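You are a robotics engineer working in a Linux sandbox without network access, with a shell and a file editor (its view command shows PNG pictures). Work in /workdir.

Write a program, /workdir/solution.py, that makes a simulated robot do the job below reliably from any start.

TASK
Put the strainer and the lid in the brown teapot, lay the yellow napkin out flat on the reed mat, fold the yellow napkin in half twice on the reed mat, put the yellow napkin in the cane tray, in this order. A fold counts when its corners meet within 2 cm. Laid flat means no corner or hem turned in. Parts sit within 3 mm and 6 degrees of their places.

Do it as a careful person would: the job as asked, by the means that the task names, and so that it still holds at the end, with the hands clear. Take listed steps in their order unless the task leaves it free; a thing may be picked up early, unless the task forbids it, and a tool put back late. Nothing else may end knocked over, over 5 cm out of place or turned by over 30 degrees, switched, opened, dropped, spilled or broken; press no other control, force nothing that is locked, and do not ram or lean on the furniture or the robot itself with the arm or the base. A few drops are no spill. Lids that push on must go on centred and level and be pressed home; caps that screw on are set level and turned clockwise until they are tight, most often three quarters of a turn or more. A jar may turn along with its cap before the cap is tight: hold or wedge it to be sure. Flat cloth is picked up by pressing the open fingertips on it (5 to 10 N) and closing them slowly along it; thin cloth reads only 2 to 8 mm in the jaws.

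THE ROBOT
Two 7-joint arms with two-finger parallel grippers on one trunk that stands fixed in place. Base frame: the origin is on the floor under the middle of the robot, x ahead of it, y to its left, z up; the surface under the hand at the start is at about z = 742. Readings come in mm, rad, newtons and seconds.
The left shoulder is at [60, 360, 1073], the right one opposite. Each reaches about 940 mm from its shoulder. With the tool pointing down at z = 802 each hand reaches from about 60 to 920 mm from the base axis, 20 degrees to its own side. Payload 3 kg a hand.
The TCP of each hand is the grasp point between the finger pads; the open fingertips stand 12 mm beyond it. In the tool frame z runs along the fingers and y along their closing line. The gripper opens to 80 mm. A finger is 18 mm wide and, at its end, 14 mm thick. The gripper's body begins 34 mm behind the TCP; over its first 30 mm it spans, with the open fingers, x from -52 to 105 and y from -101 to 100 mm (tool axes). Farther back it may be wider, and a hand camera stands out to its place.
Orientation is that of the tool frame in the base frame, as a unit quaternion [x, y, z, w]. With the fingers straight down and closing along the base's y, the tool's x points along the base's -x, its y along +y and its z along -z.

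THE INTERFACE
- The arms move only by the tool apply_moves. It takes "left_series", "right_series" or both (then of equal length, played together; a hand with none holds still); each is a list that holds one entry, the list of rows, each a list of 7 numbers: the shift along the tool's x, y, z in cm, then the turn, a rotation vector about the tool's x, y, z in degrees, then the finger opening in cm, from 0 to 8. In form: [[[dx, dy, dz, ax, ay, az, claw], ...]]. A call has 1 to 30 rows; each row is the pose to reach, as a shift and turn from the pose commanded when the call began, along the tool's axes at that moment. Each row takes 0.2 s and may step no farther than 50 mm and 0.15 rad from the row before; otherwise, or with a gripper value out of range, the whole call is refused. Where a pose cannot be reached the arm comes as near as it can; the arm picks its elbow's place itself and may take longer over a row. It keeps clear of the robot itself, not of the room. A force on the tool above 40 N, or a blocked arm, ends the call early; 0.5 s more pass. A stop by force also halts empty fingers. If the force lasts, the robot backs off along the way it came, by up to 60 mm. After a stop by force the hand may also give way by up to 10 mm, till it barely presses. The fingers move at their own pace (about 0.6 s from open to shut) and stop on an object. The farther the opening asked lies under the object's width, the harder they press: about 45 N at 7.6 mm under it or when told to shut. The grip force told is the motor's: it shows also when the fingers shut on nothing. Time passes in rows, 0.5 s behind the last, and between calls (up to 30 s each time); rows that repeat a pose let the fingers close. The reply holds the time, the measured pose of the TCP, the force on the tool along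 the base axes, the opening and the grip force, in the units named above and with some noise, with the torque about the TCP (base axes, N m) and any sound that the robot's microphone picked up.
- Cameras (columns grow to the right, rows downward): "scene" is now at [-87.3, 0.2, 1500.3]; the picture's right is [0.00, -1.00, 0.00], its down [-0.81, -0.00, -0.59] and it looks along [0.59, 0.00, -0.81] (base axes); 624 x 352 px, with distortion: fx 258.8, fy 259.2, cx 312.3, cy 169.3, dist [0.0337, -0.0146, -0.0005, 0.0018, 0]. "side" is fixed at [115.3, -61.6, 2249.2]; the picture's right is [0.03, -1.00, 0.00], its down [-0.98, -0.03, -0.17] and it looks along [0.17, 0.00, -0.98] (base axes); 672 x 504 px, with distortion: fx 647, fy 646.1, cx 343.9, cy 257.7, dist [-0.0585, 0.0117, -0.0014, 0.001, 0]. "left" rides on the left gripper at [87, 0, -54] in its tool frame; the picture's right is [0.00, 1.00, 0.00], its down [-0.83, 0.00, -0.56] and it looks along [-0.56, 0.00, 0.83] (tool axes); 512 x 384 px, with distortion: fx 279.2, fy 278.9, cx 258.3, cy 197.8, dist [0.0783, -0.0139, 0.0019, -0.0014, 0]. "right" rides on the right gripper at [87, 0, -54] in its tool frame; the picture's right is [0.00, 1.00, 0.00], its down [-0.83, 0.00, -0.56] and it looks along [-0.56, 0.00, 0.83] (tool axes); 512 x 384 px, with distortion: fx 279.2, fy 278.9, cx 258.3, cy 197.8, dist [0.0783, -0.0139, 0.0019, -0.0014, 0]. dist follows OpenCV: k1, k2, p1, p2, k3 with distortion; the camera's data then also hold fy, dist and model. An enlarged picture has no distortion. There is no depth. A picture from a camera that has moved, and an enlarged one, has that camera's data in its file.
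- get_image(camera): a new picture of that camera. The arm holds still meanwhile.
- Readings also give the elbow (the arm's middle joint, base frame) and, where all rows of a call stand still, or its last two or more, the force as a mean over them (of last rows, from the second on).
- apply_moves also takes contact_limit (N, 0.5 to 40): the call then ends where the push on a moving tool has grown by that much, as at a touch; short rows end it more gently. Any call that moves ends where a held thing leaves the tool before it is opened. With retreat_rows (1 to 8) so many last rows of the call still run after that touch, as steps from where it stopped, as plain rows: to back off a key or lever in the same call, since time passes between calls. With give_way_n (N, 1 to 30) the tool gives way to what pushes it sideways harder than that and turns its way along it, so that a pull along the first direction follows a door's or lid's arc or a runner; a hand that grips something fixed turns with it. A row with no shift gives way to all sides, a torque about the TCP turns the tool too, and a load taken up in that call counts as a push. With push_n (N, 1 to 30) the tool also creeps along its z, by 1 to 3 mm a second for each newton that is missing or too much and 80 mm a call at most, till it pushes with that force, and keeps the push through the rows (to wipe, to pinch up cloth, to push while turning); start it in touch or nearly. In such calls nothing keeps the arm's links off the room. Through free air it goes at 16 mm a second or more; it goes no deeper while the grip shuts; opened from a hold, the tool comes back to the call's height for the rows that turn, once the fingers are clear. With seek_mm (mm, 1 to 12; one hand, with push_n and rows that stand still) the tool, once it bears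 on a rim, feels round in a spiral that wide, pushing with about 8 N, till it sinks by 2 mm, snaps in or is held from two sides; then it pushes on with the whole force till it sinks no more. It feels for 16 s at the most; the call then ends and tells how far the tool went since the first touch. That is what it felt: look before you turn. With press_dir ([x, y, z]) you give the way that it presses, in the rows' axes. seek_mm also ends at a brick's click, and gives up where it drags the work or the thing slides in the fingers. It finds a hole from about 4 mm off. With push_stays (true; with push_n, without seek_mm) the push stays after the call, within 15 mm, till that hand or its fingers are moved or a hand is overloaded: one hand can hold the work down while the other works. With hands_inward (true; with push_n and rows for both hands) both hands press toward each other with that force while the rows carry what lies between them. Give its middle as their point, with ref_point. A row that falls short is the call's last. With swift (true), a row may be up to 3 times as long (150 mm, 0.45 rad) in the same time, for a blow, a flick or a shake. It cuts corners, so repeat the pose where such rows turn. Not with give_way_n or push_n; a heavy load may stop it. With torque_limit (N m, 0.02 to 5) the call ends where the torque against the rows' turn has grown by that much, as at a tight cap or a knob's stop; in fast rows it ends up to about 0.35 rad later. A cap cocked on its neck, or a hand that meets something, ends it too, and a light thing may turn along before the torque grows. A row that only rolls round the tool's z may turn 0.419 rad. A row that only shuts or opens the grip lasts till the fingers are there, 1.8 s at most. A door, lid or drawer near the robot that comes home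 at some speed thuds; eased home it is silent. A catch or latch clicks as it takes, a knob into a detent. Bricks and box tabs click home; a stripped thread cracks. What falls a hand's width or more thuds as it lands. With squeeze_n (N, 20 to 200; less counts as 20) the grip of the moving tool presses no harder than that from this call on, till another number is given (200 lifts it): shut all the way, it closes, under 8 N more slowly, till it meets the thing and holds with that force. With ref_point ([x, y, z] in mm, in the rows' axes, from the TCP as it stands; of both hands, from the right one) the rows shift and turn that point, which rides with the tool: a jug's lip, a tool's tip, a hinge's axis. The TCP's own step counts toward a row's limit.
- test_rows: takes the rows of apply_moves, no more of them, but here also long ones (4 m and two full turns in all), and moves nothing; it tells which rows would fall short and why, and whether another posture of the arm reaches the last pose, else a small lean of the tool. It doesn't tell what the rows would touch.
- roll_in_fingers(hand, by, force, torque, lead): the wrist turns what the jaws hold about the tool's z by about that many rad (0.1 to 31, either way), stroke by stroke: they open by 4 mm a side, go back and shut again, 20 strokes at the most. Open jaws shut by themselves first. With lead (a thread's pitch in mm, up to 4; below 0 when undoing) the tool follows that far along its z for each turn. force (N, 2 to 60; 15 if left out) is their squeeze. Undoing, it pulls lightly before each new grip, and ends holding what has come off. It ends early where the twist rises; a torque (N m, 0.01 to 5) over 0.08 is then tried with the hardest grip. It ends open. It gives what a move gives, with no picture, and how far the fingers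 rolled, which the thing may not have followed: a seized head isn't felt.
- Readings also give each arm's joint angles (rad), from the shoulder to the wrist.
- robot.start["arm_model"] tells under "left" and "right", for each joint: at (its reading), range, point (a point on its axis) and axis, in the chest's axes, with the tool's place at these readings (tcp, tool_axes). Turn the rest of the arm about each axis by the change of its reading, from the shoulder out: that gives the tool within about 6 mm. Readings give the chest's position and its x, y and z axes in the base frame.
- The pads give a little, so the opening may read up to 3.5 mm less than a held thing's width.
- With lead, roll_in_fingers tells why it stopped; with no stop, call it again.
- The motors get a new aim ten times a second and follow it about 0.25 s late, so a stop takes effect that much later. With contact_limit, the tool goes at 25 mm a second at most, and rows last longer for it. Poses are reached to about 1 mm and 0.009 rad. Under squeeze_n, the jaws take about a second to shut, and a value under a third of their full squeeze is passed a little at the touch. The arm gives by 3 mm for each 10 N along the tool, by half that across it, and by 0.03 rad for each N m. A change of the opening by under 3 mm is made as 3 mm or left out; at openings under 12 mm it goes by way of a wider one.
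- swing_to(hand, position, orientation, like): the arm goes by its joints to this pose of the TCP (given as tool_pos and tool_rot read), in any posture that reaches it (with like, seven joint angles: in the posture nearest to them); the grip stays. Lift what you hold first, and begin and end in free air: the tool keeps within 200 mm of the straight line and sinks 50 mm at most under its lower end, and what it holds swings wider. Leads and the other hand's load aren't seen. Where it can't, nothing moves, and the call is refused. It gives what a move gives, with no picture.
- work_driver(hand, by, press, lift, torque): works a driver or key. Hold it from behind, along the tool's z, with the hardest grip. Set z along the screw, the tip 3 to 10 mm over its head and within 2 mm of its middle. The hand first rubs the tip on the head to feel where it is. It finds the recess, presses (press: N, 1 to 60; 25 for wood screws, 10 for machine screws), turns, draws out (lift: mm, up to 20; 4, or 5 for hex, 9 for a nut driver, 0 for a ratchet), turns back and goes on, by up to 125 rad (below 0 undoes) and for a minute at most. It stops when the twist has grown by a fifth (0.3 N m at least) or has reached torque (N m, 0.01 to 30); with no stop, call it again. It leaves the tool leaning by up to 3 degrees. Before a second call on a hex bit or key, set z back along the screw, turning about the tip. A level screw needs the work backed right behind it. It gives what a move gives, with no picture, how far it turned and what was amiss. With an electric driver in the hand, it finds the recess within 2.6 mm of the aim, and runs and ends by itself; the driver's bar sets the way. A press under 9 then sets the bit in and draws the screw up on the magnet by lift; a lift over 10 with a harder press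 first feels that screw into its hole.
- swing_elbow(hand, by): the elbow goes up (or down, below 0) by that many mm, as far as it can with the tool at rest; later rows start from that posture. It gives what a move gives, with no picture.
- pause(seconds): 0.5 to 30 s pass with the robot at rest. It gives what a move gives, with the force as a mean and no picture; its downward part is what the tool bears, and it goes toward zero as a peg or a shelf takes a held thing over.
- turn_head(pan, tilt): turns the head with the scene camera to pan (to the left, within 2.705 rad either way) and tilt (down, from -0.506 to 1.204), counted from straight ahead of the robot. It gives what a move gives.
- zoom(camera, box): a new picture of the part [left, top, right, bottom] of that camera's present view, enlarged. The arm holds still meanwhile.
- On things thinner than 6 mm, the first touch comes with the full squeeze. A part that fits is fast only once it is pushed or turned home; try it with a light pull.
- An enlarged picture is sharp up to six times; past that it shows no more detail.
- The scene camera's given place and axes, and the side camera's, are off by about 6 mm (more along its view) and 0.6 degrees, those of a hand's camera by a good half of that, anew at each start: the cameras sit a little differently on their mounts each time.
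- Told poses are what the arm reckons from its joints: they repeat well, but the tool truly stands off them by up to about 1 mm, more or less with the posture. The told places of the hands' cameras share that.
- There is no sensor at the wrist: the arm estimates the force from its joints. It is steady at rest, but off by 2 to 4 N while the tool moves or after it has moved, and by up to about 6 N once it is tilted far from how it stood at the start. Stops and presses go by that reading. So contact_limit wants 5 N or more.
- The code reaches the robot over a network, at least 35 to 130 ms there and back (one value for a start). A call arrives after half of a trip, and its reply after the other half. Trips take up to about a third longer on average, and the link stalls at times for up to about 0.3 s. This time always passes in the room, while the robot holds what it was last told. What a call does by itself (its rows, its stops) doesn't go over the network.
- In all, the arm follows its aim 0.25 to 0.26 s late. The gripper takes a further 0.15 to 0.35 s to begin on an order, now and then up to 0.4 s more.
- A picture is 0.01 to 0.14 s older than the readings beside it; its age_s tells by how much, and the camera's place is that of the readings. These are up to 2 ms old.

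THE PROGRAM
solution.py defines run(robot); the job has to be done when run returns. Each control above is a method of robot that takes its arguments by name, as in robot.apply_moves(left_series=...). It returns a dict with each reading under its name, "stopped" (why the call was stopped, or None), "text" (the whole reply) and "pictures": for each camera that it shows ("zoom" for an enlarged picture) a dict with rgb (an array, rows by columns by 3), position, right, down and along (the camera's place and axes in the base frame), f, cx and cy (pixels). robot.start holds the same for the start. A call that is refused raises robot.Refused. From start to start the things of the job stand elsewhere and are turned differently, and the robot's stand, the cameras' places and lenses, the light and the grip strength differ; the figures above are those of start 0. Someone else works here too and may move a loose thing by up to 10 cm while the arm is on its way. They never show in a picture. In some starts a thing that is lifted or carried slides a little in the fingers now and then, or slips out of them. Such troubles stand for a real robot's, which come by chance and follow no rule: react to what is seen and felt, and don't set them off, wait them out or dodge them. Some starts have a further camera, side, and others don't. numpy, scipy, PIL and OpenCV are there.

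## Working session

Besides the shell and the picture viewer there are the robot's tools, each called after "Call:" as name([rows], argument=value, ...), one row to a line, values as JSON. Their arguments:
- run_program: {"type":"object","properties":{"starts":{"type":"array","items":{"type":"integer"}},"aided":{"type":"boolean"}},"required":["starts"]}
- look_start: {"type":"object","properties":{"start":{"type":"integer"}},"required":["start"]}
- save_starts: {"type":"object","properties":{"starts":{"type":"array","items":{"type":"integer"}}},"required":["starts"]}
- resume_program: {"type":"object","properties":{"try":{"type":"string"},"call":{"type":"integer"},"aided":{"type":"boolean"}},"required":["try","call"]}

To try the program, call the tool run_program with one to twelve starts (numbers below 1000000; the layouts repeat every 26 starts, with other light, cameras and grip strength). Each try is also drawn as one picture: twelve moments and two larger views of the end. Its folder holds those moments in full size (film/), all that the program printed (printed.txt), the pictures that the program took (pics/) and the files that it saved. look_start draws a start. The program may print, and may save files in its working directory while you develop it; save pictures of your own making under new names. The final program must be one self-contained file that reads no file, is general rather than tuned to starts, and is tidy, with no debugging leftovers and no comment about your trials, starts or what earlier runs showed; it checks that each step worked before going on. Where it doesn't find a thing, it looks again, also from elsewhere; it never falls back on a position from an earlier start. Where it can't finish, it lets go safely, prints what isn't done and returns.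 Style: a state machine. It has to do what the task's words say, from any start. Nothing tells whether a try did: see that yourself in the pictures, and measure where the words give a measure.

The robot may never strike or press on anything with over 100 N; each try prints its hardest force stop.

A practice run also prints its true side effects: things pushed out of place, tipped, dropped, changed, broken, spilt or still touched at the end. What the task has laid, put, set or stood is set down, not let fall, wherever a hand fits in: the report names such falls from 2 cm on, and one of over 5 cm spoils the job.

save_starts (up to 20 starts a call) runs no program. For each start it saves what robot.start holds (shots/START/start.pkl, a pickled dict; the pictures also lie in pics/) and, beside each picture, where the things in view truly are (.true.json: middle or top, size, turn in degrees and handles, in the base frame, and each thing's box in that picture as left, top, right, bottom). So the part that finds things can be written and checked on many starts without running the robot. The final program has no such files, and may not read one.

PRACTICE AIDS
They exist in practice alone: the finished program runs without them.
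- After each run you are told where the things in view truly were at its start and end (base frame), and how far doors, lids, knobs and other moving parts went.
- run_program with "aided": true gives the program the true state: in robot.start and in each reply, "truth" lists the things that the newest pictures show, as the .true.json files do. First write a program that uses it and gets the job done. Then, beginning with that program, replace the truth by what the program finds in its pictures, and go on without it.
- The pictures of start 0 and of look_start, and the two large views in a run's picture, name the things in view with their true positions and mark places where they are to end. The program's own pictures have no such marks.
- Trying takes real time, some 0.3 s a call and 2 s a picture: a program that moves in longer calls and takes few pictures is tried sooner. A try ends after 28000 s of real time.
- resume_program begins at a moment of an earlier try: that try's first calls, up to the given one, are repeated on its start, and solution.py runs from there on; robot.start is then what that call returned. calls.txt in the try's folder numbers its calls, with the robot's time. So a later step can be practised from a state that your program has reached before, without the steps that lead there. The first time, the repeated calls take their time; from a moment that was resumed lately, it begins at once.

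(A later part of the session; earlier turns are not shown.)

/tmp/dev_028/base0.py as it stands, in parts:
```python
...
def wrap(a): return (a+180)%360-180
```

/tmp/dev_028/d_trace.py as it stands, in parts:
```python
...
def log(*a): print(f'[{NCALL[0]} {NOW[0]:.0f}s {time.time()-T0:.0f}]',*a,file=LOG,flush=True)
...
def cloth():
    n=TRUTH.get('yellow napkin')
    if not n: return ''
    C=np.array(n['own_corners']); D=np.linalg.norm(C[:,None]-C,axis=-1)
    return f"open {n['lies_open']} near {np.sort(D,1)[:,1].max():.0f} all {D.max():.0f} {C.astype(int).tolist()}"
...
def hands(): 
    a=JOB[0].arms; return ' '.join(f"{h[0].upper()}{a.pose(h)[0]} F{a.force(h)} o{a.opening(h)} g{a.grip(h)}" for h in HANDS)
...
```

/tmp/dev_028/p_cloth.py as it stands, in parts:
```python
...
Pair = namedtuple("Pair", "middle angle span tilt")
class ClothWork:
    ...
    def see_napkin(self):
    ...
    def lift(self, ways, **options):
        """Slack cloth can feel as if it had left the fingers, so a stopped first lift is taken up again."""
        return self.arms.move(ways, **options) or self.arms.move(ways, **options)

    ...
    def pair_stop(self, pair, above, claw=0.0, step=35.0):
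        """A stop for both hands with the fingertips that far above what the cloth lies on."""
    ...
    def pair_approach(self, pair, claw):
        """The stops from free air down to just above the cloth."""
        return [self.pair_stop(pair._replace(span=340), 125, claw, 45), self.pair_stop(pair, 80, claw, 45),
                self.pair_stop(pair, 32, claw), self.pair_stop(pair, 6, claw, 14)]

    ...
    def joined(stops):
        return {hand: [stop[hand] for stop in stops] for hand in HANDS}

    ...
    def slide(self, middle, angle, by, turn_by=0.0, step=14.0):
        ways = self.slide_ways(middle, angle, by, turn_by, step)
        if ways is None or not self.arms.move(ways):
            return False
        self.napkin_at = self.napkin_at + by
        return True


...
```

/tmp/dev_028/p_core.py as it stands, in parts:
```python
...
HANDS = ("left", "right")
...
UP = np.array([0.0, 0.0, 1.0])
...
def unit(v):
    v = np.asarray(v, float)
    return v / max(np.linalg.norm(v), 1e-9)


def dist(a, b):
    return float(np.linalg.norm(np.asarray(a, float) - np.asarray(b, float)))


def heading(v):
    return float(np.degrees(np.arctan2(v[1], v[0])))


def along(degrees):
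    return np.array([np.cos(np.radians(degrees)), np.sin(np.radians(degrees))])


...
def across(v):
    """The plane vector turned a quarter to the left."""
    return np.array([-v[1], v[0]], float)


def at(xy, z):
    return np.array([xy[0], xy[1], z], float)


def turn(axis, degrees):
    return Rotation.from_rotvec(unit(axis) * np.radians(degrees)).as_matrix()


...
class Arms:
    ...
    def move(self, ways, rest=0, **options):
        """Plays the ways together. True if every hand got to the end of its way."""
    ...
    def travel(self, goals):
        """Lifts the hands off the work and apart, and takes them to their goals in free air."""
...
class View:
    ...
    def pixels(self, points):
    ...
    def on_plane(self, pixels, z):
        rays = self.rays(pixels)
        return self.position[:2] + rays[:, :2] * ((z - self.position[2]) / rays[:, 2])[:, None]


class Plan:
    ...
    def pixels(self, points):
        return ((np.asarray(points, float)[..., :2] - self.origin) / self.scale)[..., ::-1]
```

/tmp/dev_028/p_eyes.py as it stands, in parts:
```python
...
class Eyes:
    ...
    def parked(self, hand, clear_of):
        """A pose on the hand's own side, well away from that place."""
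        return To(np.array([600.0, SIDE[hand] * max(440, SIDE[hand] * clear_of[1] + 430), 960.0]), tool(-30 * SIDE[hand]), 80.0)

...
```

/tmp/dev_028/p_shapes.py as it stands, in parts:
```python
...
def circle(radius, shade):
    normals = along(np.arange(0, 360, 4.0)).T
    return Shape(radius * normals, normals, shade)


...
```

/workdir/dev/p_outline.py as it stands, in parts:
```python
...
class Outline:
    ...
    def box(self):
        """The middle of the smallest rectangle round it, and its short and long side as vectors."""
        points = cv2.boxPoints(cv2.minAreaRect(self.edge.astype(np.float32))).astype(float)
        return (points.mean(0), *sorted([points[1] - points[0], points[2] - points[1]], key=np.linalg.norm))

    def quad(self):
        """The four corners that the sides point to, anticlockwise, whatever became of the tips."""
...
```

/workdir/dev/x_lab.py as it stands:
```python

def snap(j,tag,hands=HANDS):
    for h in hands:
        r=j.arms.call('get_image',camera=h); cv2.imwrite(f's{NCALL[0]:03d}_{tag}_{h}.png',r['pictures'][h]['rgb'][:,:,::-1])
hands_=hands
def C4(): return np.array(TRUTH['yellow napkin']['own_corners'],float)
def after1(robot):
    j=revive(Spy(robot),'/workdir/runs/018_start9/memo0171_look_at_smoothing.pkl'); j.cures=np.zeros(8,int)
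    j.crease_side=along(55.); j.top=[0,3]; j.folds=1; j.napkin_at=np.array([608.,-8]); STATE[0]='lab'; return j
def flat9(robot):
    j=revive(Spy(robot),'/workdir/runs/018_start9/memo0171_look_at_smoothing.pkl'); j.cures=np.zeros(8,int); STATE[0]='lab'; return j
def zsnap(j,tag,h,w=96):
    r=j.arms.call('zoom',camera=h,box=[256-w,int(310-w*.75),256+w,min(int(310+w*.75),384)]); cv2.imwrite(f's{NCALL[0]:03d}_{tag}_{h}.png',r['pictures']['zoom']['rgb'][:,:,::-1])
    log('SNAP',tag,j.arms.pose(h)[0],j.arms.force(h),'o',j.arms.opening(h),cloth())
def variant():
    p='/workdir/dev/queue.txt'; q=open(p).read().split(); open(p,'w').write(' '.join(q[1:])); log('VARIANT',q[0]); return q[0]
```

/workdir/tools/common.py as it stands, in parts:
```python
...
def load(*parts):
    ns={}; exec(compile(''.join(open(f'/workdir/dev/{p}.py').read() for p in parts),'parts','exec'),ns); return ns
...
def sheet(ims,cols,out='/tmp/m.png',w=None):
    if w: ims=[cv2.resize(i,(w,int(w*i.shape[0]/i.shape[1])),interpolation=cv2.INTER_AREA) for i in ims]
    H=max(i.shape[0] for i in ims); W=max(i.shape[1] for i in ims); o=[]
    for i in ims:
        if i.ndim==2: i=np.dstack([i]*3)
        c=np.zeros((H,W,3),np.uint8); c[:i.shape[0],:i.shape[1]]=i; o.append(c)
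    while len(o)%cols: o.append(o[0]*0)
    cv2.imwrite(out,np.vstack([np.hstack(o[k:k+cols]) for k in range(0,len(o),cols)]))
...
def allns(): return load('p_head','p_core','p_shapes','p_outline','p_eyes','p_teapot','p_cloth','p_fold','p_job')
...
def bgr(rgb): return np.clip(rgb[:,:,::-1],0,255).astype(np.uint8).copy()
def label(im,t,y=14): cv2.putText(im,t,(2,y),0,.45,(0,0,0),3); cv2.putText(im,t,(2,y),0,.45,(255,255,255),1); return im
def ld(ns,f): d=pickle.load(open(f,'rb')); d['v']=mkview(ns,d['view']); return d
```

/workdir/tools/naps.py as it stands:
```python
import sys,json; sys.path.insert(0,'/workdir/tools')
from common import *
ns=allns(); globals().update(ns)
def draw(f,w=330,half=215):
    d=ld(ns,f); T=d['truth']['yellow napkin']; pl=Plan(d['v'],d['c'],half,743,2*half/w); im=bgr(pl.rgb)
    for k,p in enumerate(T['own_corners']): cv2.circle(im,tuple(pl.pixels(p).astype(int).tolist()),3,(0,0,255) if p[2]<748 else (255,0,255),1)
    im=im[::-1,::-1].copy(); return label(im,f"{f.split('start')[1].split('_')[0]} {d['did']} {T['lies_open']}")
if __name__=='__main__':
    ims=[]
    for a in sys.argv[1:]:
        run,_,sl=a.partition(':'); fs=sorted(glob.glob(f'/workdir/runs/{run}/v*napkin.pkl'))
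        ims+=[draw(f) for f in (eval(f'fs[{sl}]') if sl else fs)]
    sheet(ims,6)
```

```bash
cd /workdir; cat >> dev/x_lab.py <<'EOF'
def rel(tag,d,pairs):
    C=C4(); s=across(d)
    log('REL',tag,*[f"{a}-{b}:{np.array([(C[a]-C[b])[:2]@d,(C[a]-C[b])[:2]@s,(C[a]-C[b])[2]])}" for a,b in pairs],'| z',C[:,2]-742,cloth()[:30])
def pr(left,right,tilt,inset,inset_r=None):
    u=unit(left-right); left=left-inset*u; right=right+(inset if inset_r is None else inset_r)*u
    return Pair((left+right)/2,heading(u),dist(left,right),tilt)
def sh(p,v): return p._replace(middle=p.middle+v)
def both(j,tag,w=96):
    for h in HANDS: zsnap(j,tag,h,w)
def scoop2(j,src,d,pin=28,g0=36,depth=3,tag=None):
    a=j.arms; P=lambda c:sh(src,d*(pin-c/2))
    ok=a.move(j.joined(j.pair_approach(P(g0),g0)))
    a.move(j.joined([j.pair_stop(P(g0),-depth,g0,3)]*2))
    log('pressed',ok,hands())
    a.move(j.joined([j.pair_stop(P(c),-depth,c,3) for c in (*np.arange(g0-4,0,-4),0,0,0)]))
    j.lift(j.joined([j.pair_stop(P(0),5,step=3)]*2+[j.pair_stop(sh(P(0),8*d),22,step=8)]),rest=2)
    if tag: both(j,tag+'grip')
def blend(p,q,t): return Pair(*[np.asarray(a)*(1-t)+np.asarray(b)*t for a,b in zip(p,q)])
def arc(j,src,dst,d,pin=28,over=0,end=5):
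    p,q=sh(src,d*pin),sh(dst,d*(over-pin)); R=dist(p.middle,q.middle)/2
    return j.arms.move(j.joined([j.pair_stop(blend(p,q,s/2),z*R,step=22) for s,z in ((.3,.45),(.65,.75),(1,.9),(1.35,.8),(1.65,.55),(1.9,.22))]+[j.pair_stop(q,end+6,step=10),j.pair_stop(q,end,step=4)]),rest=1)
def letgo(j,dst,d,pin=28,over=0,end=5,claw=24):
    q=sh(dst,d*(over-pin))
    j.arms.move(j.joined([j.pair_stop(q,end,claw)]*3+[j.pair_stop(q,45,claw,12)]))
def flatten(j,dst,d,back=60,wide=72,depth=1.5):
    a=j.arms; P=lambda c:sh(dst,d*(c/2-back))
    a.move(j.joined([j.pair_stop(P(0),45,4.0),j.pair_stop(P(0),8,4.0,14),j.pair_stop(P(0),-depth,4.0,3),j.pair_stop(P(0),-depth,4.0)]))
    log('pressed',hands())
    a.move(j.joined([j.pair_stop(P(c),-depth,c,9) for c in np.linspace(4,wide,10)[1:]]+[j.pair_stop(P(wide),-depth,wide)]*2+[j.pair_stop(P(wide),45,wide,12)]))
def look(j,tag):
    HOOK['did']=tag; j.napkin_at=C4()[:,:2].mean(0); j.napkin=j.see_napkin()
EOF
cat > /tmp/e.py <<'EOF'
def run(robot):
    j=flat9(robot); a=j.arms
    try:
        look(j,'flat'); C=C4()[:,:2]
        o=np.argsort(C[:,0]); nl,nr=sorted(o[:2],key=lambda k:-C[k,1]); fl,fr=sorted(o[2:],key=lambda k:-C[k,1])
        src,dst=pr(C[nl],C[nr],0,14),pr(C[fl],C[fr],0,14); d=unit(dst.middle-src.middle); pairs=[(nl,fl),(nr,fr)]
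        log(nl,nr,fl,fr,src,dst)
        scoop2(j,src,d,tag='f1'); rel('grip',d,pairs); log(cloth())
        arc(j,src,dst,d); both(j,'f1end'); rel('end',d,pairs)
        letgo(j,dst,d); both(j,'f1free',150); rel('free',d,pairs)
        flatten(j,dst,d); both(j,'f1flat',150); rel('flat',d,pairs); log(cloth())
        look(j,'fold1')
        m,short,long=j.napkin.box(); ang=90+wrap(2*(heading(long)-90))/2
        r=j.slide(m,ang,np.array([-25.,0]),145-ang); d2=along(55); rel('slid',d2,pairs); log(cloth())
        look(j,'slid'); C=C4()[:,:2]; Q=j.napkin.quad()
        # hem is on the far left; the crease corners are the two quad corners that are farthest from the true corners
        far=sorted(Q,key=lambda p:-min(dist(p,c) for c in C))[:2]
        hemA,hemB=(C[fl],C[fr]); crA,crB=sorted(far,key=lambda p:dist(p,hemA))
        if hemA[0]>hemB[0]: hemA,hemB,crA,crB=hemB,hemA,crB,crA
        LR=lambda p,q:(p,q) if p[1]>q[1] else (q,p)
        src,dst=pr(*LR(hemA,crA),18,16),pr(*LR(hemB,crB),18,16); d=unit(dst.middle-src.middle); log(src,dst)
        pairs=[(nl,fl),(nr,fr),(fl,fr),(nl,nr)]
        scoop2(j,src,d,tag='f2'); rel('grip',d,pairs)
        arc(j,src,dst,d,end=7); both(j,'f2end'); rel('end',d,pairs)
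        letgo(j,dst,d,end=7); both(j,'f2free',150); rel('free',d,pairs)
        flatten(j,dst,d,depth=0); both(j,'f2flat',150); rel('flat',d,pairs)
        look(j,'fold2')
    except Exception: log(traceback.format_exc())
EOF
cat dev/x_lab.py /tmp/e.py > dev/x_exp.py; tools/mk.sh 2000 x_exp.py
```

```text
1685 ../solution.py
```

Call:
resume_program(try="018_start9", call=171, aided=true)

```text
start 9: the program ran to its end; ended at 420 s after 44 calls; force stops 0; side effects: none; picture: runs/032_start9/film.png
truly, at the start (base frame, mm): teapot strainer middle [791.0, 246.0, 768.0], turned -126.0 degrees; brown teapot lid middle [676.0, 387.0, 756.0], turned 84.0 degrees; yellow napkin middle [511.0, 308.0, 761.0], its own corners [[429.0, 308.0, 741.0], [483.0, 249.0, 741.0], [607.0, 260.0, 757.0], [477.0, 340.0, 777.0]], 23% lying open; reed mat top [565.0, -70.0, 742.0], turned 0.0 degrees; tea tray top [547.0, -420.0, 745.0], turned -90.0 degrees
truly, at the end (base frame, mm): teapot strainer middle [670.0, -423.0, 808.0], turned -125.0 degrees; brown teapot lid middle [669.0, -424.0, 846.0], turned 84.0 degrees; yellow napkin middle [707.0, -83.0, 746.0], its own corners [[798.0, -53.0, 748.0], [796.0, -53.0, 745.0], [799.0, -55.0, 747.0], [799.0, -82.0, 744.0]], 26% lying open; reed mat top [565.0, -70.0, 742.0], turned 0.0 degrees; tea tray top [547.0, -420.0, 745.0], turned -90.0 degrees; brown teapot middle [670.0, -420.0, 785.0], turned -90.0 degrees
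```

```bash
cd /workdir; grep -v SNAP runs/032*/log.txt | cut -c1-260; cat tools/snaps.py; python3 tools/snaps.py '032*/s0*.png' 4 420
```

```text
[3 340s 34] NAPKIN after flat area 100 box [297.6 302.1] flaws [-9.4 -8.7 -5.1 -1.2 -5.5 -7.5 -6.  -8.3] open 0.96 near 290 all 420 [[419, -174, 743], [712, -153, 746], [705, 134, 747], [415, 116, 743]] L[295 292 295 291 422 407]
[3 340s 34] 3 0 2 1 Pair(middle=array([417., -29.]), angle=90.7902365024292, span=262.0275848949544, tilt=0) Pair(middle=array([708.5,  -9.5]), angle=91.39718102729638, span=259.0853531617383, tilt=0)
[5 346s 47] pressed True L[426.1 102.3 754.7] F[-1.7  1.4  9. ] o35.4 g0.1 R[ 429.3 -158.1  755.4] F[-3.3 -3.  10.4] o35.7 g0.1
[7 352s 73]    lift True [(2.0, 12.9), (2.0, 21.3)] 
[9 352s 76] REL grip 3-2:[-252.5    0.9   16. ] 0-1:[-255.7   -1.9   18. ] | z [22.  4.  5. 21.] open 0.88 near 256 all 394 [[4
[9 352s 76] open 0.88 near 256 all 394 [[455, -172, 764], [710, -153, 746], [703, 134, 747], [451, 118, 763]]
[12 356s 94] REL end 3-2:[-34.9   2.3   0. ] 0-1:[-26.1  -1.3  -1. ] | z [5. 6. 4. 4.] open 0.48 near 35 all 289 [[68
[15 364s 113] REL free 3-2:[-30.   1.  12.] 0-1:[-14.2  -2.1  10. ] | z [16.  6.  4. 16.] open 0.48 near 32 all 289 [[69
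[16 366s 118] pressed L[646.1 115.9 755.7] F[-2.9 -0.6  5.3] o4.4 g0.0 R[ 652.7 -142.6  756. ] F[-2.3 -0.4  7. ] o4.1 g0.1
[19 370s 132] REL flat 3-2:[-18.8   3.3  11. ] 0-1:[-2.1 -1.9  8. ] | z [11.  3.  4. 15.] open 0.48 near 22 all 290 [[72
[19 370s 132] open 0.48 near 22 all 290 [[723, -155, 753], [725, -153, 745], [730, 133, 746], [711, 135, 757]]
[21 374s 137] NAPKIN after fold1 area 50 box [153.4 305.1] flaws  open 0.48 near 22 all 290 [[723, -155, 753], [725, -153, 745], [730, 133, 746], [711, 135, 757]] 
[24 383s 151]    slide True [652.9 -15.3] 89.21951664977293 [-25.   0.] 55.78048335022707
[24 383s 151] REL slid 3-2:[-19.2   1.2  10. ] 0-1:[-2.5 -1.7  8. ] | z [11.  3.  4. 14.] open 0.49 near 22 all 288 [[78
[24 383s 151] open 0.49 near 22 all 288 [[782, -40, 753], [782, -37, 745], [553, 132, 746], [541, 117, 756]]
[26 387s 156] NAPKIN after slid area 50 box [152.2 303.9] flaws  open 0.49 near 22 all 288 [[782, -40, 753], [782, -37, 745], [553, 132, 746], [541, 117, 756]] 
[26 387s 156] Pair(middle=array([508.3,  71.7]), angle=53.43909670141749, span=118.07223592278548, tilt=18) Pair(middle=array([ 742.7, -101.3]), angle=58.597252127393105, span=118.73313192047739, tilt=18)
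[28 395s 167] pressed True L[552.9 113.4 757. ] F[-0.8 -0.1  7.7] o35.7 g0.1 R[482.8  19.1 757.4] F[-0.6 -1.1  9.9] o36.0 g0.1
[30 400s 182]    lift True [(3.1, 7.1), (2.0, 25.1)] 
[32 400s 185] REL grip 3-2:[ -1.  -20.6   5. ] 0-1:[ 3.2 -2.6  8. ] 2-1:[-244.4   -3.9   28. ] 3-0:[-248.6  -21.9   25. ] | z [11.  3. 31. 36.] open 0.44 near 21 all 251 [[77
[35 405s 205] REL end 3-2:[  1.2 -20.2   5. ] 0-1:[1.6 1.2 2. ] 2-1:[-26.2  -3.2  14. ] 3-0:[-26.6 -24.6  17. ] | z [ 5.  3. 17. 22.] open 0.25 near 21 all 40 [[781
[38 408s 220] REL free 3-2:[ 21.  -21.8  -5. ] 0-1:[ 2. -1.  6.] 2-1:[-4.2  0.6  5. ] 3-0:[ 14.8 -20.1  -6. ] | z [10.  4.  9.  4.] open 0.26 near 26 all 31 [[779
[39 411s 225] pressed L[727.1 -14.6 758.4] F[-1.6 -0.4  4.3] o4.1 g0.0 R[ 665.  -116.5  758.6] F[-1.1 -0.1  7. ] o4.4 g0.5
[42 414s 239] REL flat 3-2:[ 16.  -21.7  -3. ] 0-1:[1.6 1.2 3. ] 2-1:[3.6 0.2 2. ] 3-0:[ 18.  -22.7  -4. ] | z [6. 3. 5. 2.] open 0.26 near 27 all 29 [[798
[44 420s 243] NAPKIN after fold2 area 27 box [154.  156.3] flaws  open 0.26 near 27 all 29 [[798, -53, 748], [796, -53, 745], [799, -55, 747], [799, -82, 744]] 
import sys; sys.path.insert(0,'/workdir/tools')
from common import *
fs=sorted(sum((glob.glob(f'/workdir/runs/{a}') for a in sys.argv[1].split(',')),[]))
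cols=int(sys.argv[2]); w=int(sys.argv[3]) if len(sys.argv)>3 else 380
sheet([label(cv2.resize(cv2.imread(f),(w,w*3//4),interpolation=cv2.INTER_AREA),f.split('start')[1].replace('.png','')) for f in fs],cols)
```

View /tmp/m.png

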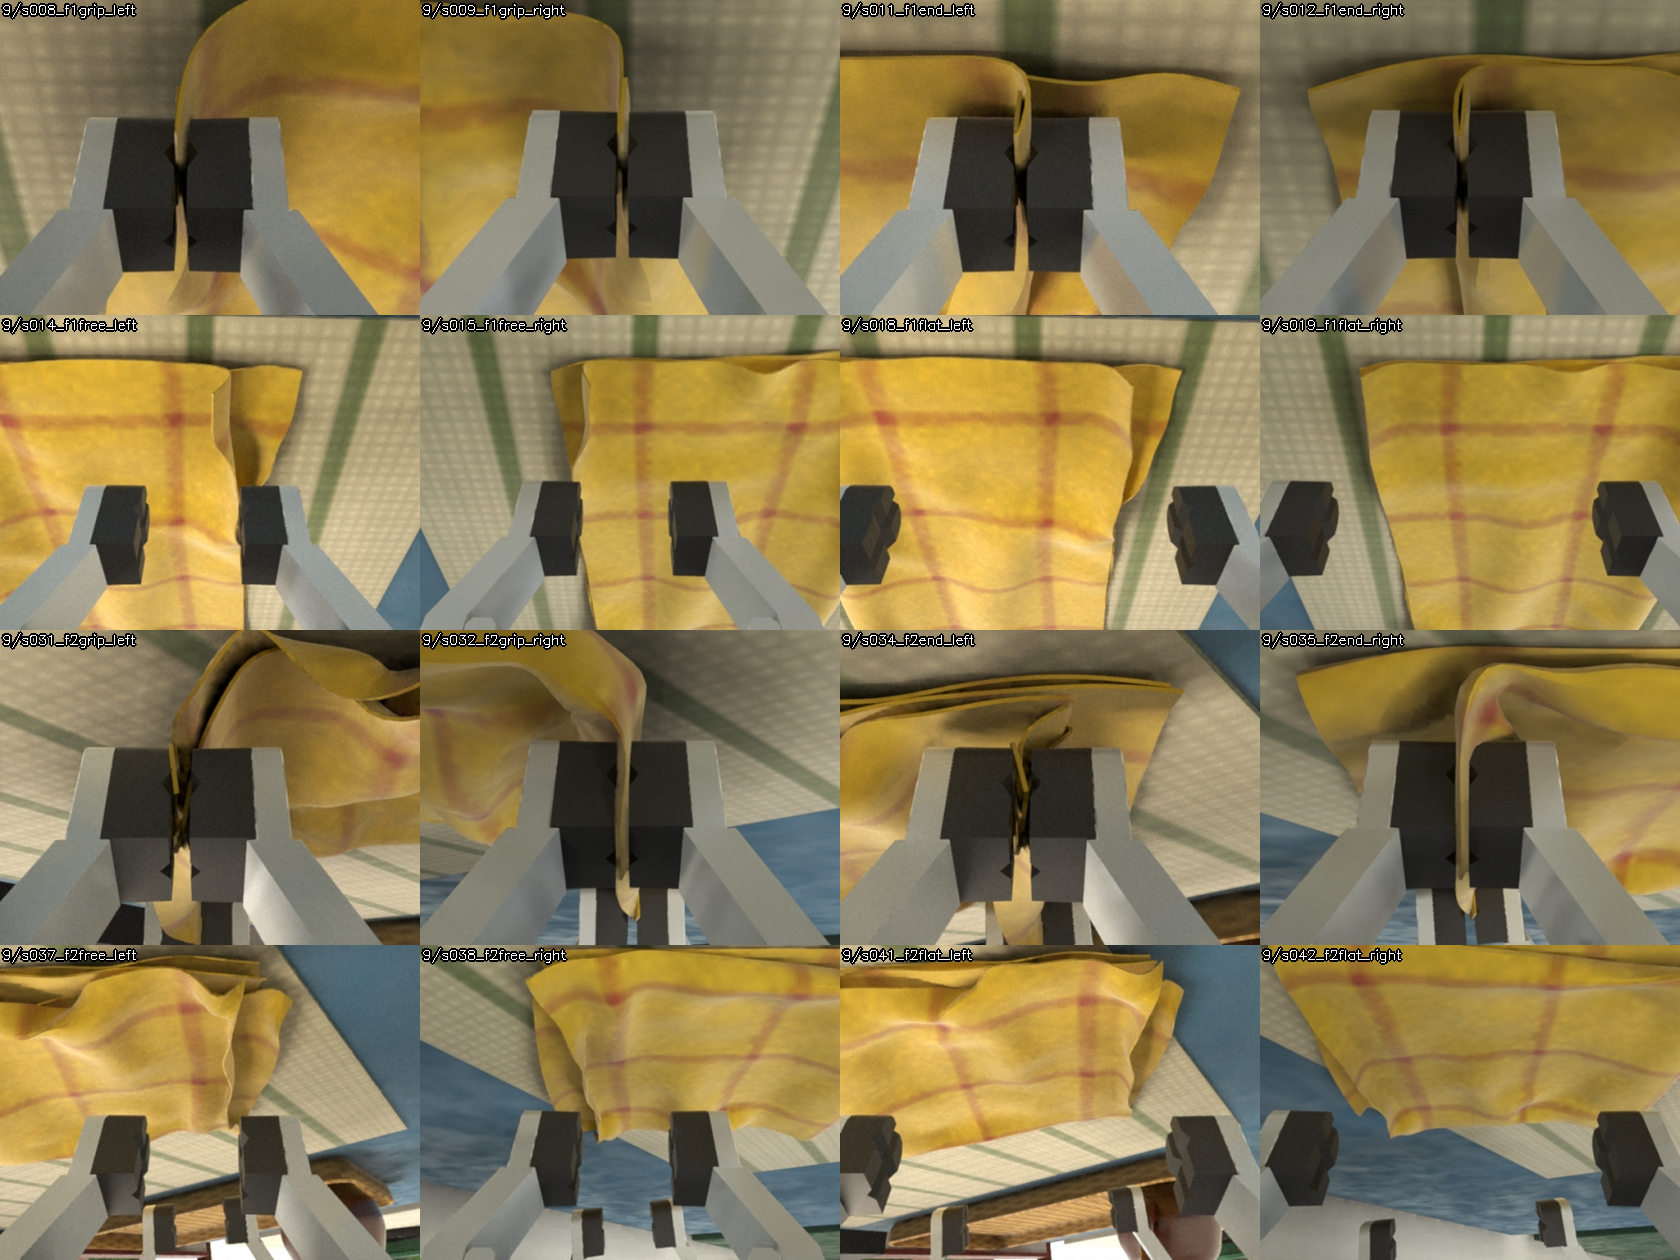

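```bash
cd /workdir; cat >> dev/x_lab.py <<'EOF'
def sweep(j,dst,d,pin=28,over=0,end=4,claw=30,far=52):
    q=sh(dst,d*(over-pin))
    j.arms.move(j.joined([j.pair_stop(q,end,claw)]*3+[j.pair_stop(sh(q,far*d),end,claw,9),j.pair_stop(sh(q,far*d),45,claw,12)]))
def flatten2(j,dst,d,back=60,wide=72,depth=3,lean=2.):
    a=j.arms; R=turn(at(across(d),0),-lean)
    def S(c,above,step=35):
        s=j.pair_stop(sh(dst,d*(c/2-back)),above,c,step)
        return {h:t._replace(rotation=R@t.rotation,position=t.position+UP*(c/2+7)*np.sin(np.radians(lean))) for h,t in s.items()}
    a.move(j.joined([S(4,45),S(4,8,14),S(4,-depth,3),S(4,-depth)]))
    log('pressed',hands())
    a.move(j.joined([S(c,-depth,9) for c in np.linspace(4,wide,10)[1:]]+[S(wide,-depth)]*2+[S(wide,45,12)]))
EOF
cat > /tmp/e.py <<'EOF'
def run(robot):
    j=flat9(robot); a=j.arms
    try:
        C=C4()[:,:2]
        o=np.argsort(C[:,0]); nl,nr=sorted(o[:2],key=lambda k:-C[k,1]); fl,fr=sorted(o[2:],key=lambda k:-C[k,1])
        a.travel({h:j.eyes.parked(h,(0,0)) for h in HANDS})
        src,dst=pr(C[nl],C[nr],0,14),pr(C[fl],C[fr],0,14); d=unit(dst.middle-src.middle); pairs=[(nl,fl),(nr,fr)]
        scoop2(j,src,d); rel('grip',d,pairs)
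        arc(j,src,dst,d,end=4); rel('end',d,pairs);log(cloth())
        sweep(j,dst,d); both(j,'f1free',150); rel('free',d,pairs);log(cloth())
        C=C4()[:,:2]; dst=pr(C[fl],C[fr],0,14)
        flatten2(j,dst,d); both(j,'f1flat',150); rel('flat',d,pairs); log(cloth())
        look(j,'fold1')
        m,short,long=j.napkin.box(); ang=90+wrap(2*(heading(long)-90))/2
        r=j.slide(m,ang,np.array([-70.,10]),30-ang); d2=along(-60); rel('slid',d2,pairs); log(cloth())
        look(j,'slid'); C=C4()[:,:2]; Q=j.napkin.quad()
        far=sorted(Q,key=lambda p:-min(dist(p,c) for c in C))[:2]
        hemA,hemB=(C[fl],C[fr]); crA,crB=sorted(far,key=lambda p:dist(p,hemA))
        if hemA[0]>hemB[0]: hemA,hemB,crA,crB=hemB,hemA,crB,crA
        LR=lambda p,q:(p,q) if p[1]>q[1] else (q,p)
        src,dst=pr(*LR(hemA,crA),18,18),pr(*LR(hemB,crB),18,18); d=unit(dst.middle-src.middle); log(src,dst)
        pairs=[(nl,fl),(nr,fr),(fr,fl),(nr,nl)]; rel('before',d,pairs)
        scoop2(j,src,d,tag='f2'); rel('grip',d,pairs)
        arc(j,src,dst,d,end=6); both(j,'f2end'); rel('end',d,pairs)
        sweep(j,dst,d,end=6); both(j,'f2free',150); rel('free',d,pairs)
        flatten2(j,dst,d,depth=1.5); both(j,'f2flat',150); rel('flat',d,pairs)
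        look(j,'fold2')
    except Exception: log(traceback.format_exc())
EOF
cat dev/x_lab.py /tmp/e.py > dev/x_exp.py; tools/mk.sh 2000 x_exp.py; python3 - <<'EOF'
import glob,json
M=set()
for f in glob.glob('/workdir/shots/*/pics/*scene.true.json')+glob.glob('/workdir/shots/*/*scene.true.json'):
    t=json.load(open(f)); t=t if isinstance(t,list) else t.get('things',t)
    for x in t:
        if x['name']=='reed mat': M.add((int(f.split('/')[3])%26,)+tuple(int(v) for v in x['top'][:2]))
print(sorted(M))
EOF
```

```text
1696 ../solution.py
[(0, 465, -20), (1, 465, -20), (2, 715, -120), (3, 615, -120), (4, 515, -20), (5, 515, 80), (6, 615, -120), (7, 565, -20), (8, 615, -220), (9, 565, -70), (10, 515, 30), (11, 615, -120), (12, 565, 80), (13, 665, -270), (14, 615, -20), (15, 615, 30), (16, 465, -70), (17, 615, -120), (18, 565, -120), (19, 465, -70), (20, 465, -170), (21, 465, -70), (22, 515, -20), (23, 565, -170), (24, 565, -170), (25, 665, -270)]
```

Call:
resume_program(try="018_start9", call=171, aided=true)

```text
start 9: the program ran to its end; ended at 418 s after 39 calls; force stops 0; side effects: none; picture: runs/033_start9/film.png
truly, at the start (base frame, mm): teapot strainer middle [791.0, 246.0, 768.0], turned -126.0 degrees; brown teapot lid middle [676.0, 387.0, 756.0], turned 84.0 degrees; yellow napkin middle [511.0, 308.0, 761.0], its own corners [[429.0, 308.0, 741.0], [483.0, 249.0, 741.0], [607.0, 260.0, 757.0], [477.0, 340.0, 777.0]], 23% lying open; reed mat top [565.0, -70.0, 742.0], turned 0.0 degrees; tea tray top [547.0, -420.0, 745.0], turned -90.0 degrees
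truly, at the end (base frame, mm): teapot strainer middle [670.0, -423.0, 808.0], turned -125.0 degrees; brown teapot lid middle [669.0, -424.0, 846.0], turned 84.0 degrees; yellow napkin middle [654.0, 45.0, 746.0], its own corners [[758.0, 26.0, 743.0], [752.0, 36.0, 750.0], [744.0, 23.0, 745.0], [739.0, 38.0, 744.0]], 28% lying open; reed mat top [565.0, -70.0, 742.0], turned 0.0 degrees; tea tray top [547.0, -420.0, 745.0], turned -90.0 degrees; brown teapot middle [670.0, -420.0, 785.0], turned -90.0 degrees; cane tray middle [547.0, -420.0, 751.0], turned -90.0 degrees
```

```bash
cd /workdir; grep -v SNAP runs/033*/log.txt | cut -c1-220; python3 tools/snaps.py '033*/s0*.png' 4 400
```

```text
[4 343s 35] pressed True L[425.7 101.6 755. ] F[-3.5  1.6  9.6] o35.4 g0.0 R[ 429.8 -158.4  755.1] F[-3.9 -2.1  8.7] o35.7 g0.1
[6 349s 55]    lift True [(2.0, 13.6), (2.0, 21.2)] 
[6 349s 55] REL grip 3-2:[-251.5    0.8   17. ] 0-1:[-254.7   -2.    18. ] | z [22.  4.  5. 22.] open 0.87 near 255 all 394 [[4
[7 354s 74] REL end 3-2:[-35.9   3.4  -1. ] 0-1:[-24.1  -1.4  -2. ] | z [4. 6. 5. 4.] open 0.48 near 36 all 288 [[68
[7 354s 74] open 0.48 near 36 all 288 [[685, -156, 746], [709, -153, 748], [714, 131, 747], [678, 132, 746]]
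[10 357s 92] REL free 3-2:[-17.8   3.2   9. ] 0-1:[ 3.1  0.8 11. ] | z [13.  2.  5. 14.] open 0.48 near 20 all 288 [[71
[10 357s 92] open 0.48 near 20 all 288 [[713, -153, 755], [710, -154, 744], [715, 131, 747], [697, 133, 756]]
[11 361s 104] pressed L[659.1 112.8 756.1] F[ 0.1 -0.9  8.7] o3.7 g0.1 R[ 653.8 -143.8  756.4] F[-2.9 -2.7 11.3] o4.1 g0.4
[14 364s 127] REL flat 3-2:[-17.8   3.2  10. ] 0-1:[ 3.1  0.8 11. ] | z [12.  1.  4. 14.] open 0.48 near 21 all 287 [[71
[14 364s 127] open 0.48 near 21 all 287 [[712, -150, 754], [709, -151, 743], [713, 133, 746], [695, 135, 756]]
[16 369s 134] NAPKIN after fold1 area 51 box [155.  306.9] flaws  open 0.48 near 21 all 287 [[712, -150, 754], [709, -151, 743], [713, 133, 746], [695, 135, 756]] 
[19 379s 168]    slide True [636.7 -12.8] 90.0 [-70.  10.] -60.0
[19 379s 168] REL slid 3-2:[-18.7   1.6  10. ] 0-1:[ 2.7  0.7 11. ] | z [12.  1.  4. 14.] open 0.49 near 21 all 288 [[48
[19 379s 168] open 0.49 near 21 all 288 [[487, -136, 754], [485, -134, 743], [733, 8, 746], [725, 25, 756]]
[21 384s 178] NAPKIN after slid area 51 box [154.5 306.4] flaws  open 0.49 near 21 all 288 [[487, -136, 754], [485, -134, 743], [733, 8, 746], [725, 25, 756]] 
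[21 384s 178] Pair(middle=array([443.2, -72.7]), angle=124.31512936071577, span=112.34932147313384, tilt=18) Pair(middle=array([697.5,  75.3]), angle=117.81623464722036, span=116.24091014425711, tilt=18)
[21 384s 178] REL before 3-2:[ 1.6 18.7 10. ] 0-1:[ 0.7 -2.7 11. ] 1-2:[-285.8    2.1   -3. ] 0-3:[-286.7  -19.4   -2. ] | z [12.  1.  4. 14.] open 0.49 near 21 all 288 [[48
[23 392s 188] pressed True L[421.4 -22.1 757.3] F[-1.2  1.3  9.3] o35.7 g0.0 R[ 485.1 -113.3  757.7] F[-3.2 -0.8 10.3] o35.4 g0.1
[25 397s 204]    lift True [(6.8, 17.4), (2.4, 25.4)] 
[27 397s 206] REL grip 3-2:[ 0.8 19.2 10. ] 0-1:[ 0.7 -2.7 11. ] 1-2:[-249.8   18.2   28. ] 0-3:[-249.8   -3.8   29. ] | z [43. 32.  4. 14.] open 0.44 near 22 all 253 [[50
[30 402s 231] REL end 3-2:[ 2.2 13.8  5. ] 0-1:[ 0.6 -5.   9. ] 1-2:[-22.8  14.4  13. ] 0-3:[-24.5  -4.3  17. ] | z [27. 18.  5. 10.] open 0.25 near 15 all 33 [[704
[33 407s 258] REL free 3-2:[ 1.9 15.1  0. ] 0-1:[  1.4 -13.5  -9. ] 1-2:[10.6 12.3  8. ] 0-3:[ 10.2 -16.3  -1. ] | z [ 2. 11.  3.  3.] open 0.27 near 12 all 19 [[757
[34 410s 270] pressed L[621.   97.3 758.3] F[-1.7  1.   4.5] o3.7 g0.1 R[676.2  -4.7 759.7] F[-2.5  0.1  8.9] o3.1 g0.7
[37 413s 295] REL flat 3-2:[ 3.2 15.5 -1. ] 0-1:[  0.2 -11.7  -7. ] 1-2:[13.5  7.2  5. ] 0-3:[ 10.4 -19.9  -1. ] | z [1. 8. 3. 2.] open 0.28 near 14 all 22 [[758
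[39 418s 303] NAPKIN after fold2 area 28 box [158.4 159.3] flaws  open 0.28 near 14 all 22 [[758, 26, 743], [752, 36, 750], [744, 23, 745], [739, 38, 744]] 
```

View /tmp/m.png

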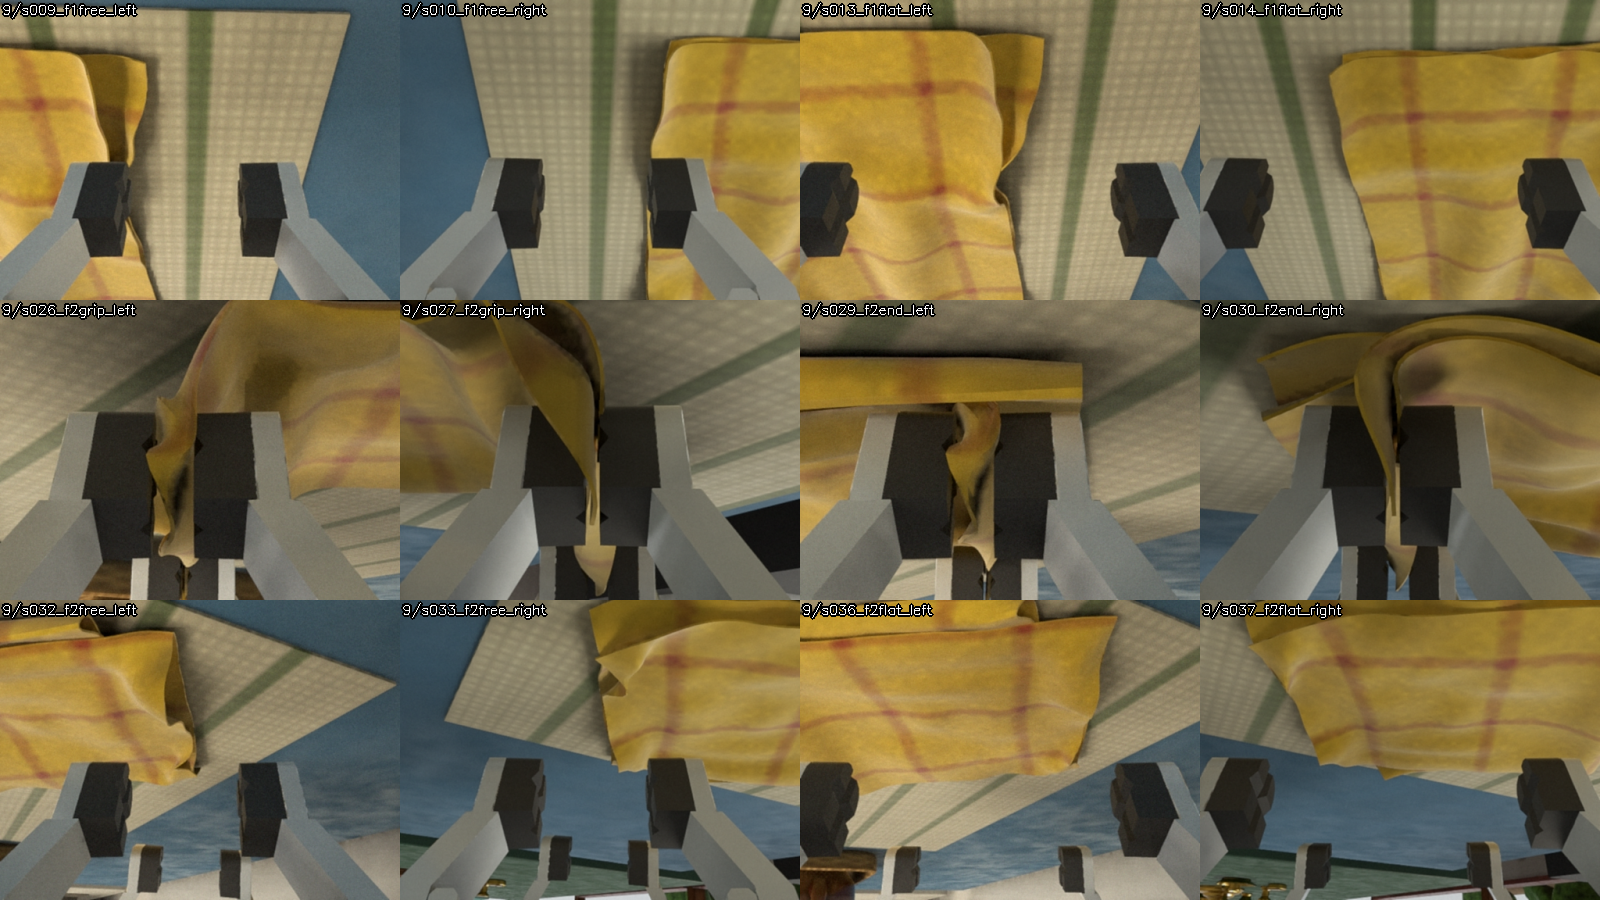

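```bash
cd /workdir; ls runs/033*/ runs/033*/pics | head -70; cat tools/common.py | head -60; cat tools/big.py
```

```text
runs/033_start9/:
calls.txt
film
film.png
log.txt
pics
printed.txt
s009_f1free_left.png
s010_f1free_right.png
s013_f1flat_left.png
s014_f1flat_right.png
s026_f2grip_left.png
s027_f2grip_right.png
s029_f2end_left.png
s030_f2end_right.png
s032_f2free_left.png
s033_f2free_right.png
s036_f2flat_left.png
s037_f2flat_right.png
solution.py
v0016_lab_napkin.pkl
v0021_lab_napkin.pkl
v0039_lab_napkin.pkl

runs/033_start9/pics:
217_zoom.json
217_zoom.png
218_zoom.json
218_zoom.png
222_zoom.json
222_zoom.png
223_zoom.json
223_zoom.png
225_zoom.json
225_zoom.png
230_zoom.json
230_zoom.png
236_zoom.json
236_zoom.png
237_zoom.json
237_zoom.png
239_zoom.json
239_zoom.png
240_zoom.json
240_zoom.png
243_zoom.json
243_zoom.png
244_zoom.json
244_zoom.png
247_zoom.json
247_zoom.png
248_zoom.json
248_zoom.png
250_zoom.json
250_zoom.png
import sys, glob, pickle, numpy as np, cv2, re
def load(*parts):
    ns={}; exec(compile(''.join(open(f'/workdir/dev/{p}.py').read() for p in parts),'parts','exec'),ns); return ns
def mkview(ns,d):
    v=ns['View'].__new__(ns['View']); v.__dict__.update(d); v.rgb=v.rgb.astype(np.float32); return v
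def sheet(ims,cols,out='/tmp/m.png',w=None):
    if w: ims=[cv2.resize(i,(w,int(w*i.shape[0]/i.shape[1])),interpolation=cv2.INTER_AREA) for i in ims]
    H=max(i.shape[0] for i in ims); W=max(i.shape[1] for i in ims); o=[]
    for i in ims:
        if i.ndim==2: i=np.dstack([i]*3)
        c=np.zeros((H,W,3),np.uint8); c[:i.shape[0],:i.shape[1]]=i; o.append(c)
    while len(o)%cols: o.append(o[0]*0)
    cv2.imwrite(out,np.vstack([np.hstack(o[k:k+cols]) for k in range(0,len(o),cols)]))
np.set_printoptions(precision=2, suppress=True, linewidth=200)
def allns(): return load('p_head','p_core','p_shapes','p_outline','p_eyes','p_teapot','p_cloth','p_fold','p_job')
def C(T,n): t=T[n]; return np.array(t.get('centre') or t['top'],float)
def bgr(rgb): return np.clip(rgb[:,:,::-1],0,255).astype(np.uint8).copy()
def label(im,t,y=14): cv2.putText(im,t,(2,y),0,.45,(0,0,0),3); cv2.putText(im,t,(2,y),0,.45,(255,255,255),1); return im
def ld(ns,f): d=pickle.load(open(f,'rb')); d['v']=mkview(ns,d['view']); return d
import sys; sys.path.insert(0,'/workdir/tools')
from naps import *
# big.py cols width RUN:idx,idx ...
ims=[]
for a in sys.argv[3:]:
    run,_,sl=a.partition(':'); fs=sorted(glob.glob(f'/workdir/runs/{run}/v*napkin.pkl'))
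    for k in sl.split(','):
        im=draw(fs[int(k)],int(sys.argv[2]),185); d=ld(ns,fs[int(k)]); label(im,str([round(p[2]-742) for p in d['truth']['yellow napkin']['own_corners']])+' #'+k,30); ims.append(im)
sheet(ims,int(sys.argv[1]))
```

```bash
cd /workdir; python3 - <<'EOF'
import sys; sys.path.insert(0,'tools')
from common import *
ims=[]
for f in ['runs/032_start9/pics','runs/033_start9/pics']:
    print(sorted(glob.glob(f+'/*.png')))
ns=allns()
for f in ['runs/032_start9/v0003_lab_napkin.pkl','runs/033_start9/v0016_lab_napkin.pkl','runs/033_start9/v0021_lab_napkin.pkl','runs/032_start9/v0021_lab_napkin.pkl','runs/032_start9/v0044_lab_napkin.pkl','runs/033_start9/v0039_lab_napkin.pkl']:
    d=ld(ns,f); C=np.array(d['truth']['yellow napkin']['own_corners'],float)
    p=ns['Plan'](d['v'],d['c'],175,744.,0.6); im=bgr(p.rgb)
    for k,c in enumerate(C):
        q=d['v'].on_plane(d['v'].pixels(c),744.)[0]; u=p.pixels(q).astype(int); cv2.circle(im,tuple(map(int,u)),3,[(0,0,255),(0,255,0),(255,0,0),(255,0,255)][k],1)
    ims.append(label(im[::-1,::-1].copy(),f[5:]))
sheet(ims,3)
EOF
```

```text
['runs/032_start9/pics/210_zoom.png', 'runs/032_start9/pics/216_zoom.png', 'runs/032_start9/pics/217_zoom.png', 'runs/032_start9/pics/219_zoom.png', 'runs/032_start9/pics/220_zoom.png', 'runs/032_start9/pics/222_zoom.png', 'runs/032_start9/pics/223_zoom.png', 'runs/032_start9/pics/227_zoom.png', 'runs/032_start9/pics/228_zoom.png', 'runs/032_start9/pics/230_zoom.png', 'runs/032_start9/pics/236_zoom.png', 'runs/032_start9/pics/241_zoom.png', 'runs/032_start9/pics/242_zoom.png', 'runs/032_start9/pics/244_zoom.png', 'runs/032_start9/pics/245_zoom.png', 'runs/032_start9/pics/248_zoom.png', 'runs/032_start9/pics/249_zoom.png', 'runs/032_start9/pics/252_zoom.png', 'runs/032_start9/pics/253_zoom.png',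 'runs/032_start9/pics/255_zoom.png']
['runs/033_start9/pics/217_zoom.png', 'runs/033_start9/pics/218_zoom.png', 'runs/033_start9/pics/222_zoom.png', 'runs/033_start9/pics/223_zoom.png', 'runs/033_start9/pics/225_zoom.png', 'runs/033_start9/pics/230_zoom.png', 'runs/033_start9/pics/236_zoom.png', 'runs/033_start9/pics/237_zoom.png', 'runs/033_start9/pics/239_zoom.png', 'runs/033_start9/pics/240_zoom.png', 'runs/033_start9/pics/243_zoom.png', 'runs/033_start9/pics/244_zoom.png', 'runs/033_start9/pics/247_zoom.png', 'runs/033_start9/pics/248_zoom.png', 'runs/033_start9/pics/250_zoom.png']
```

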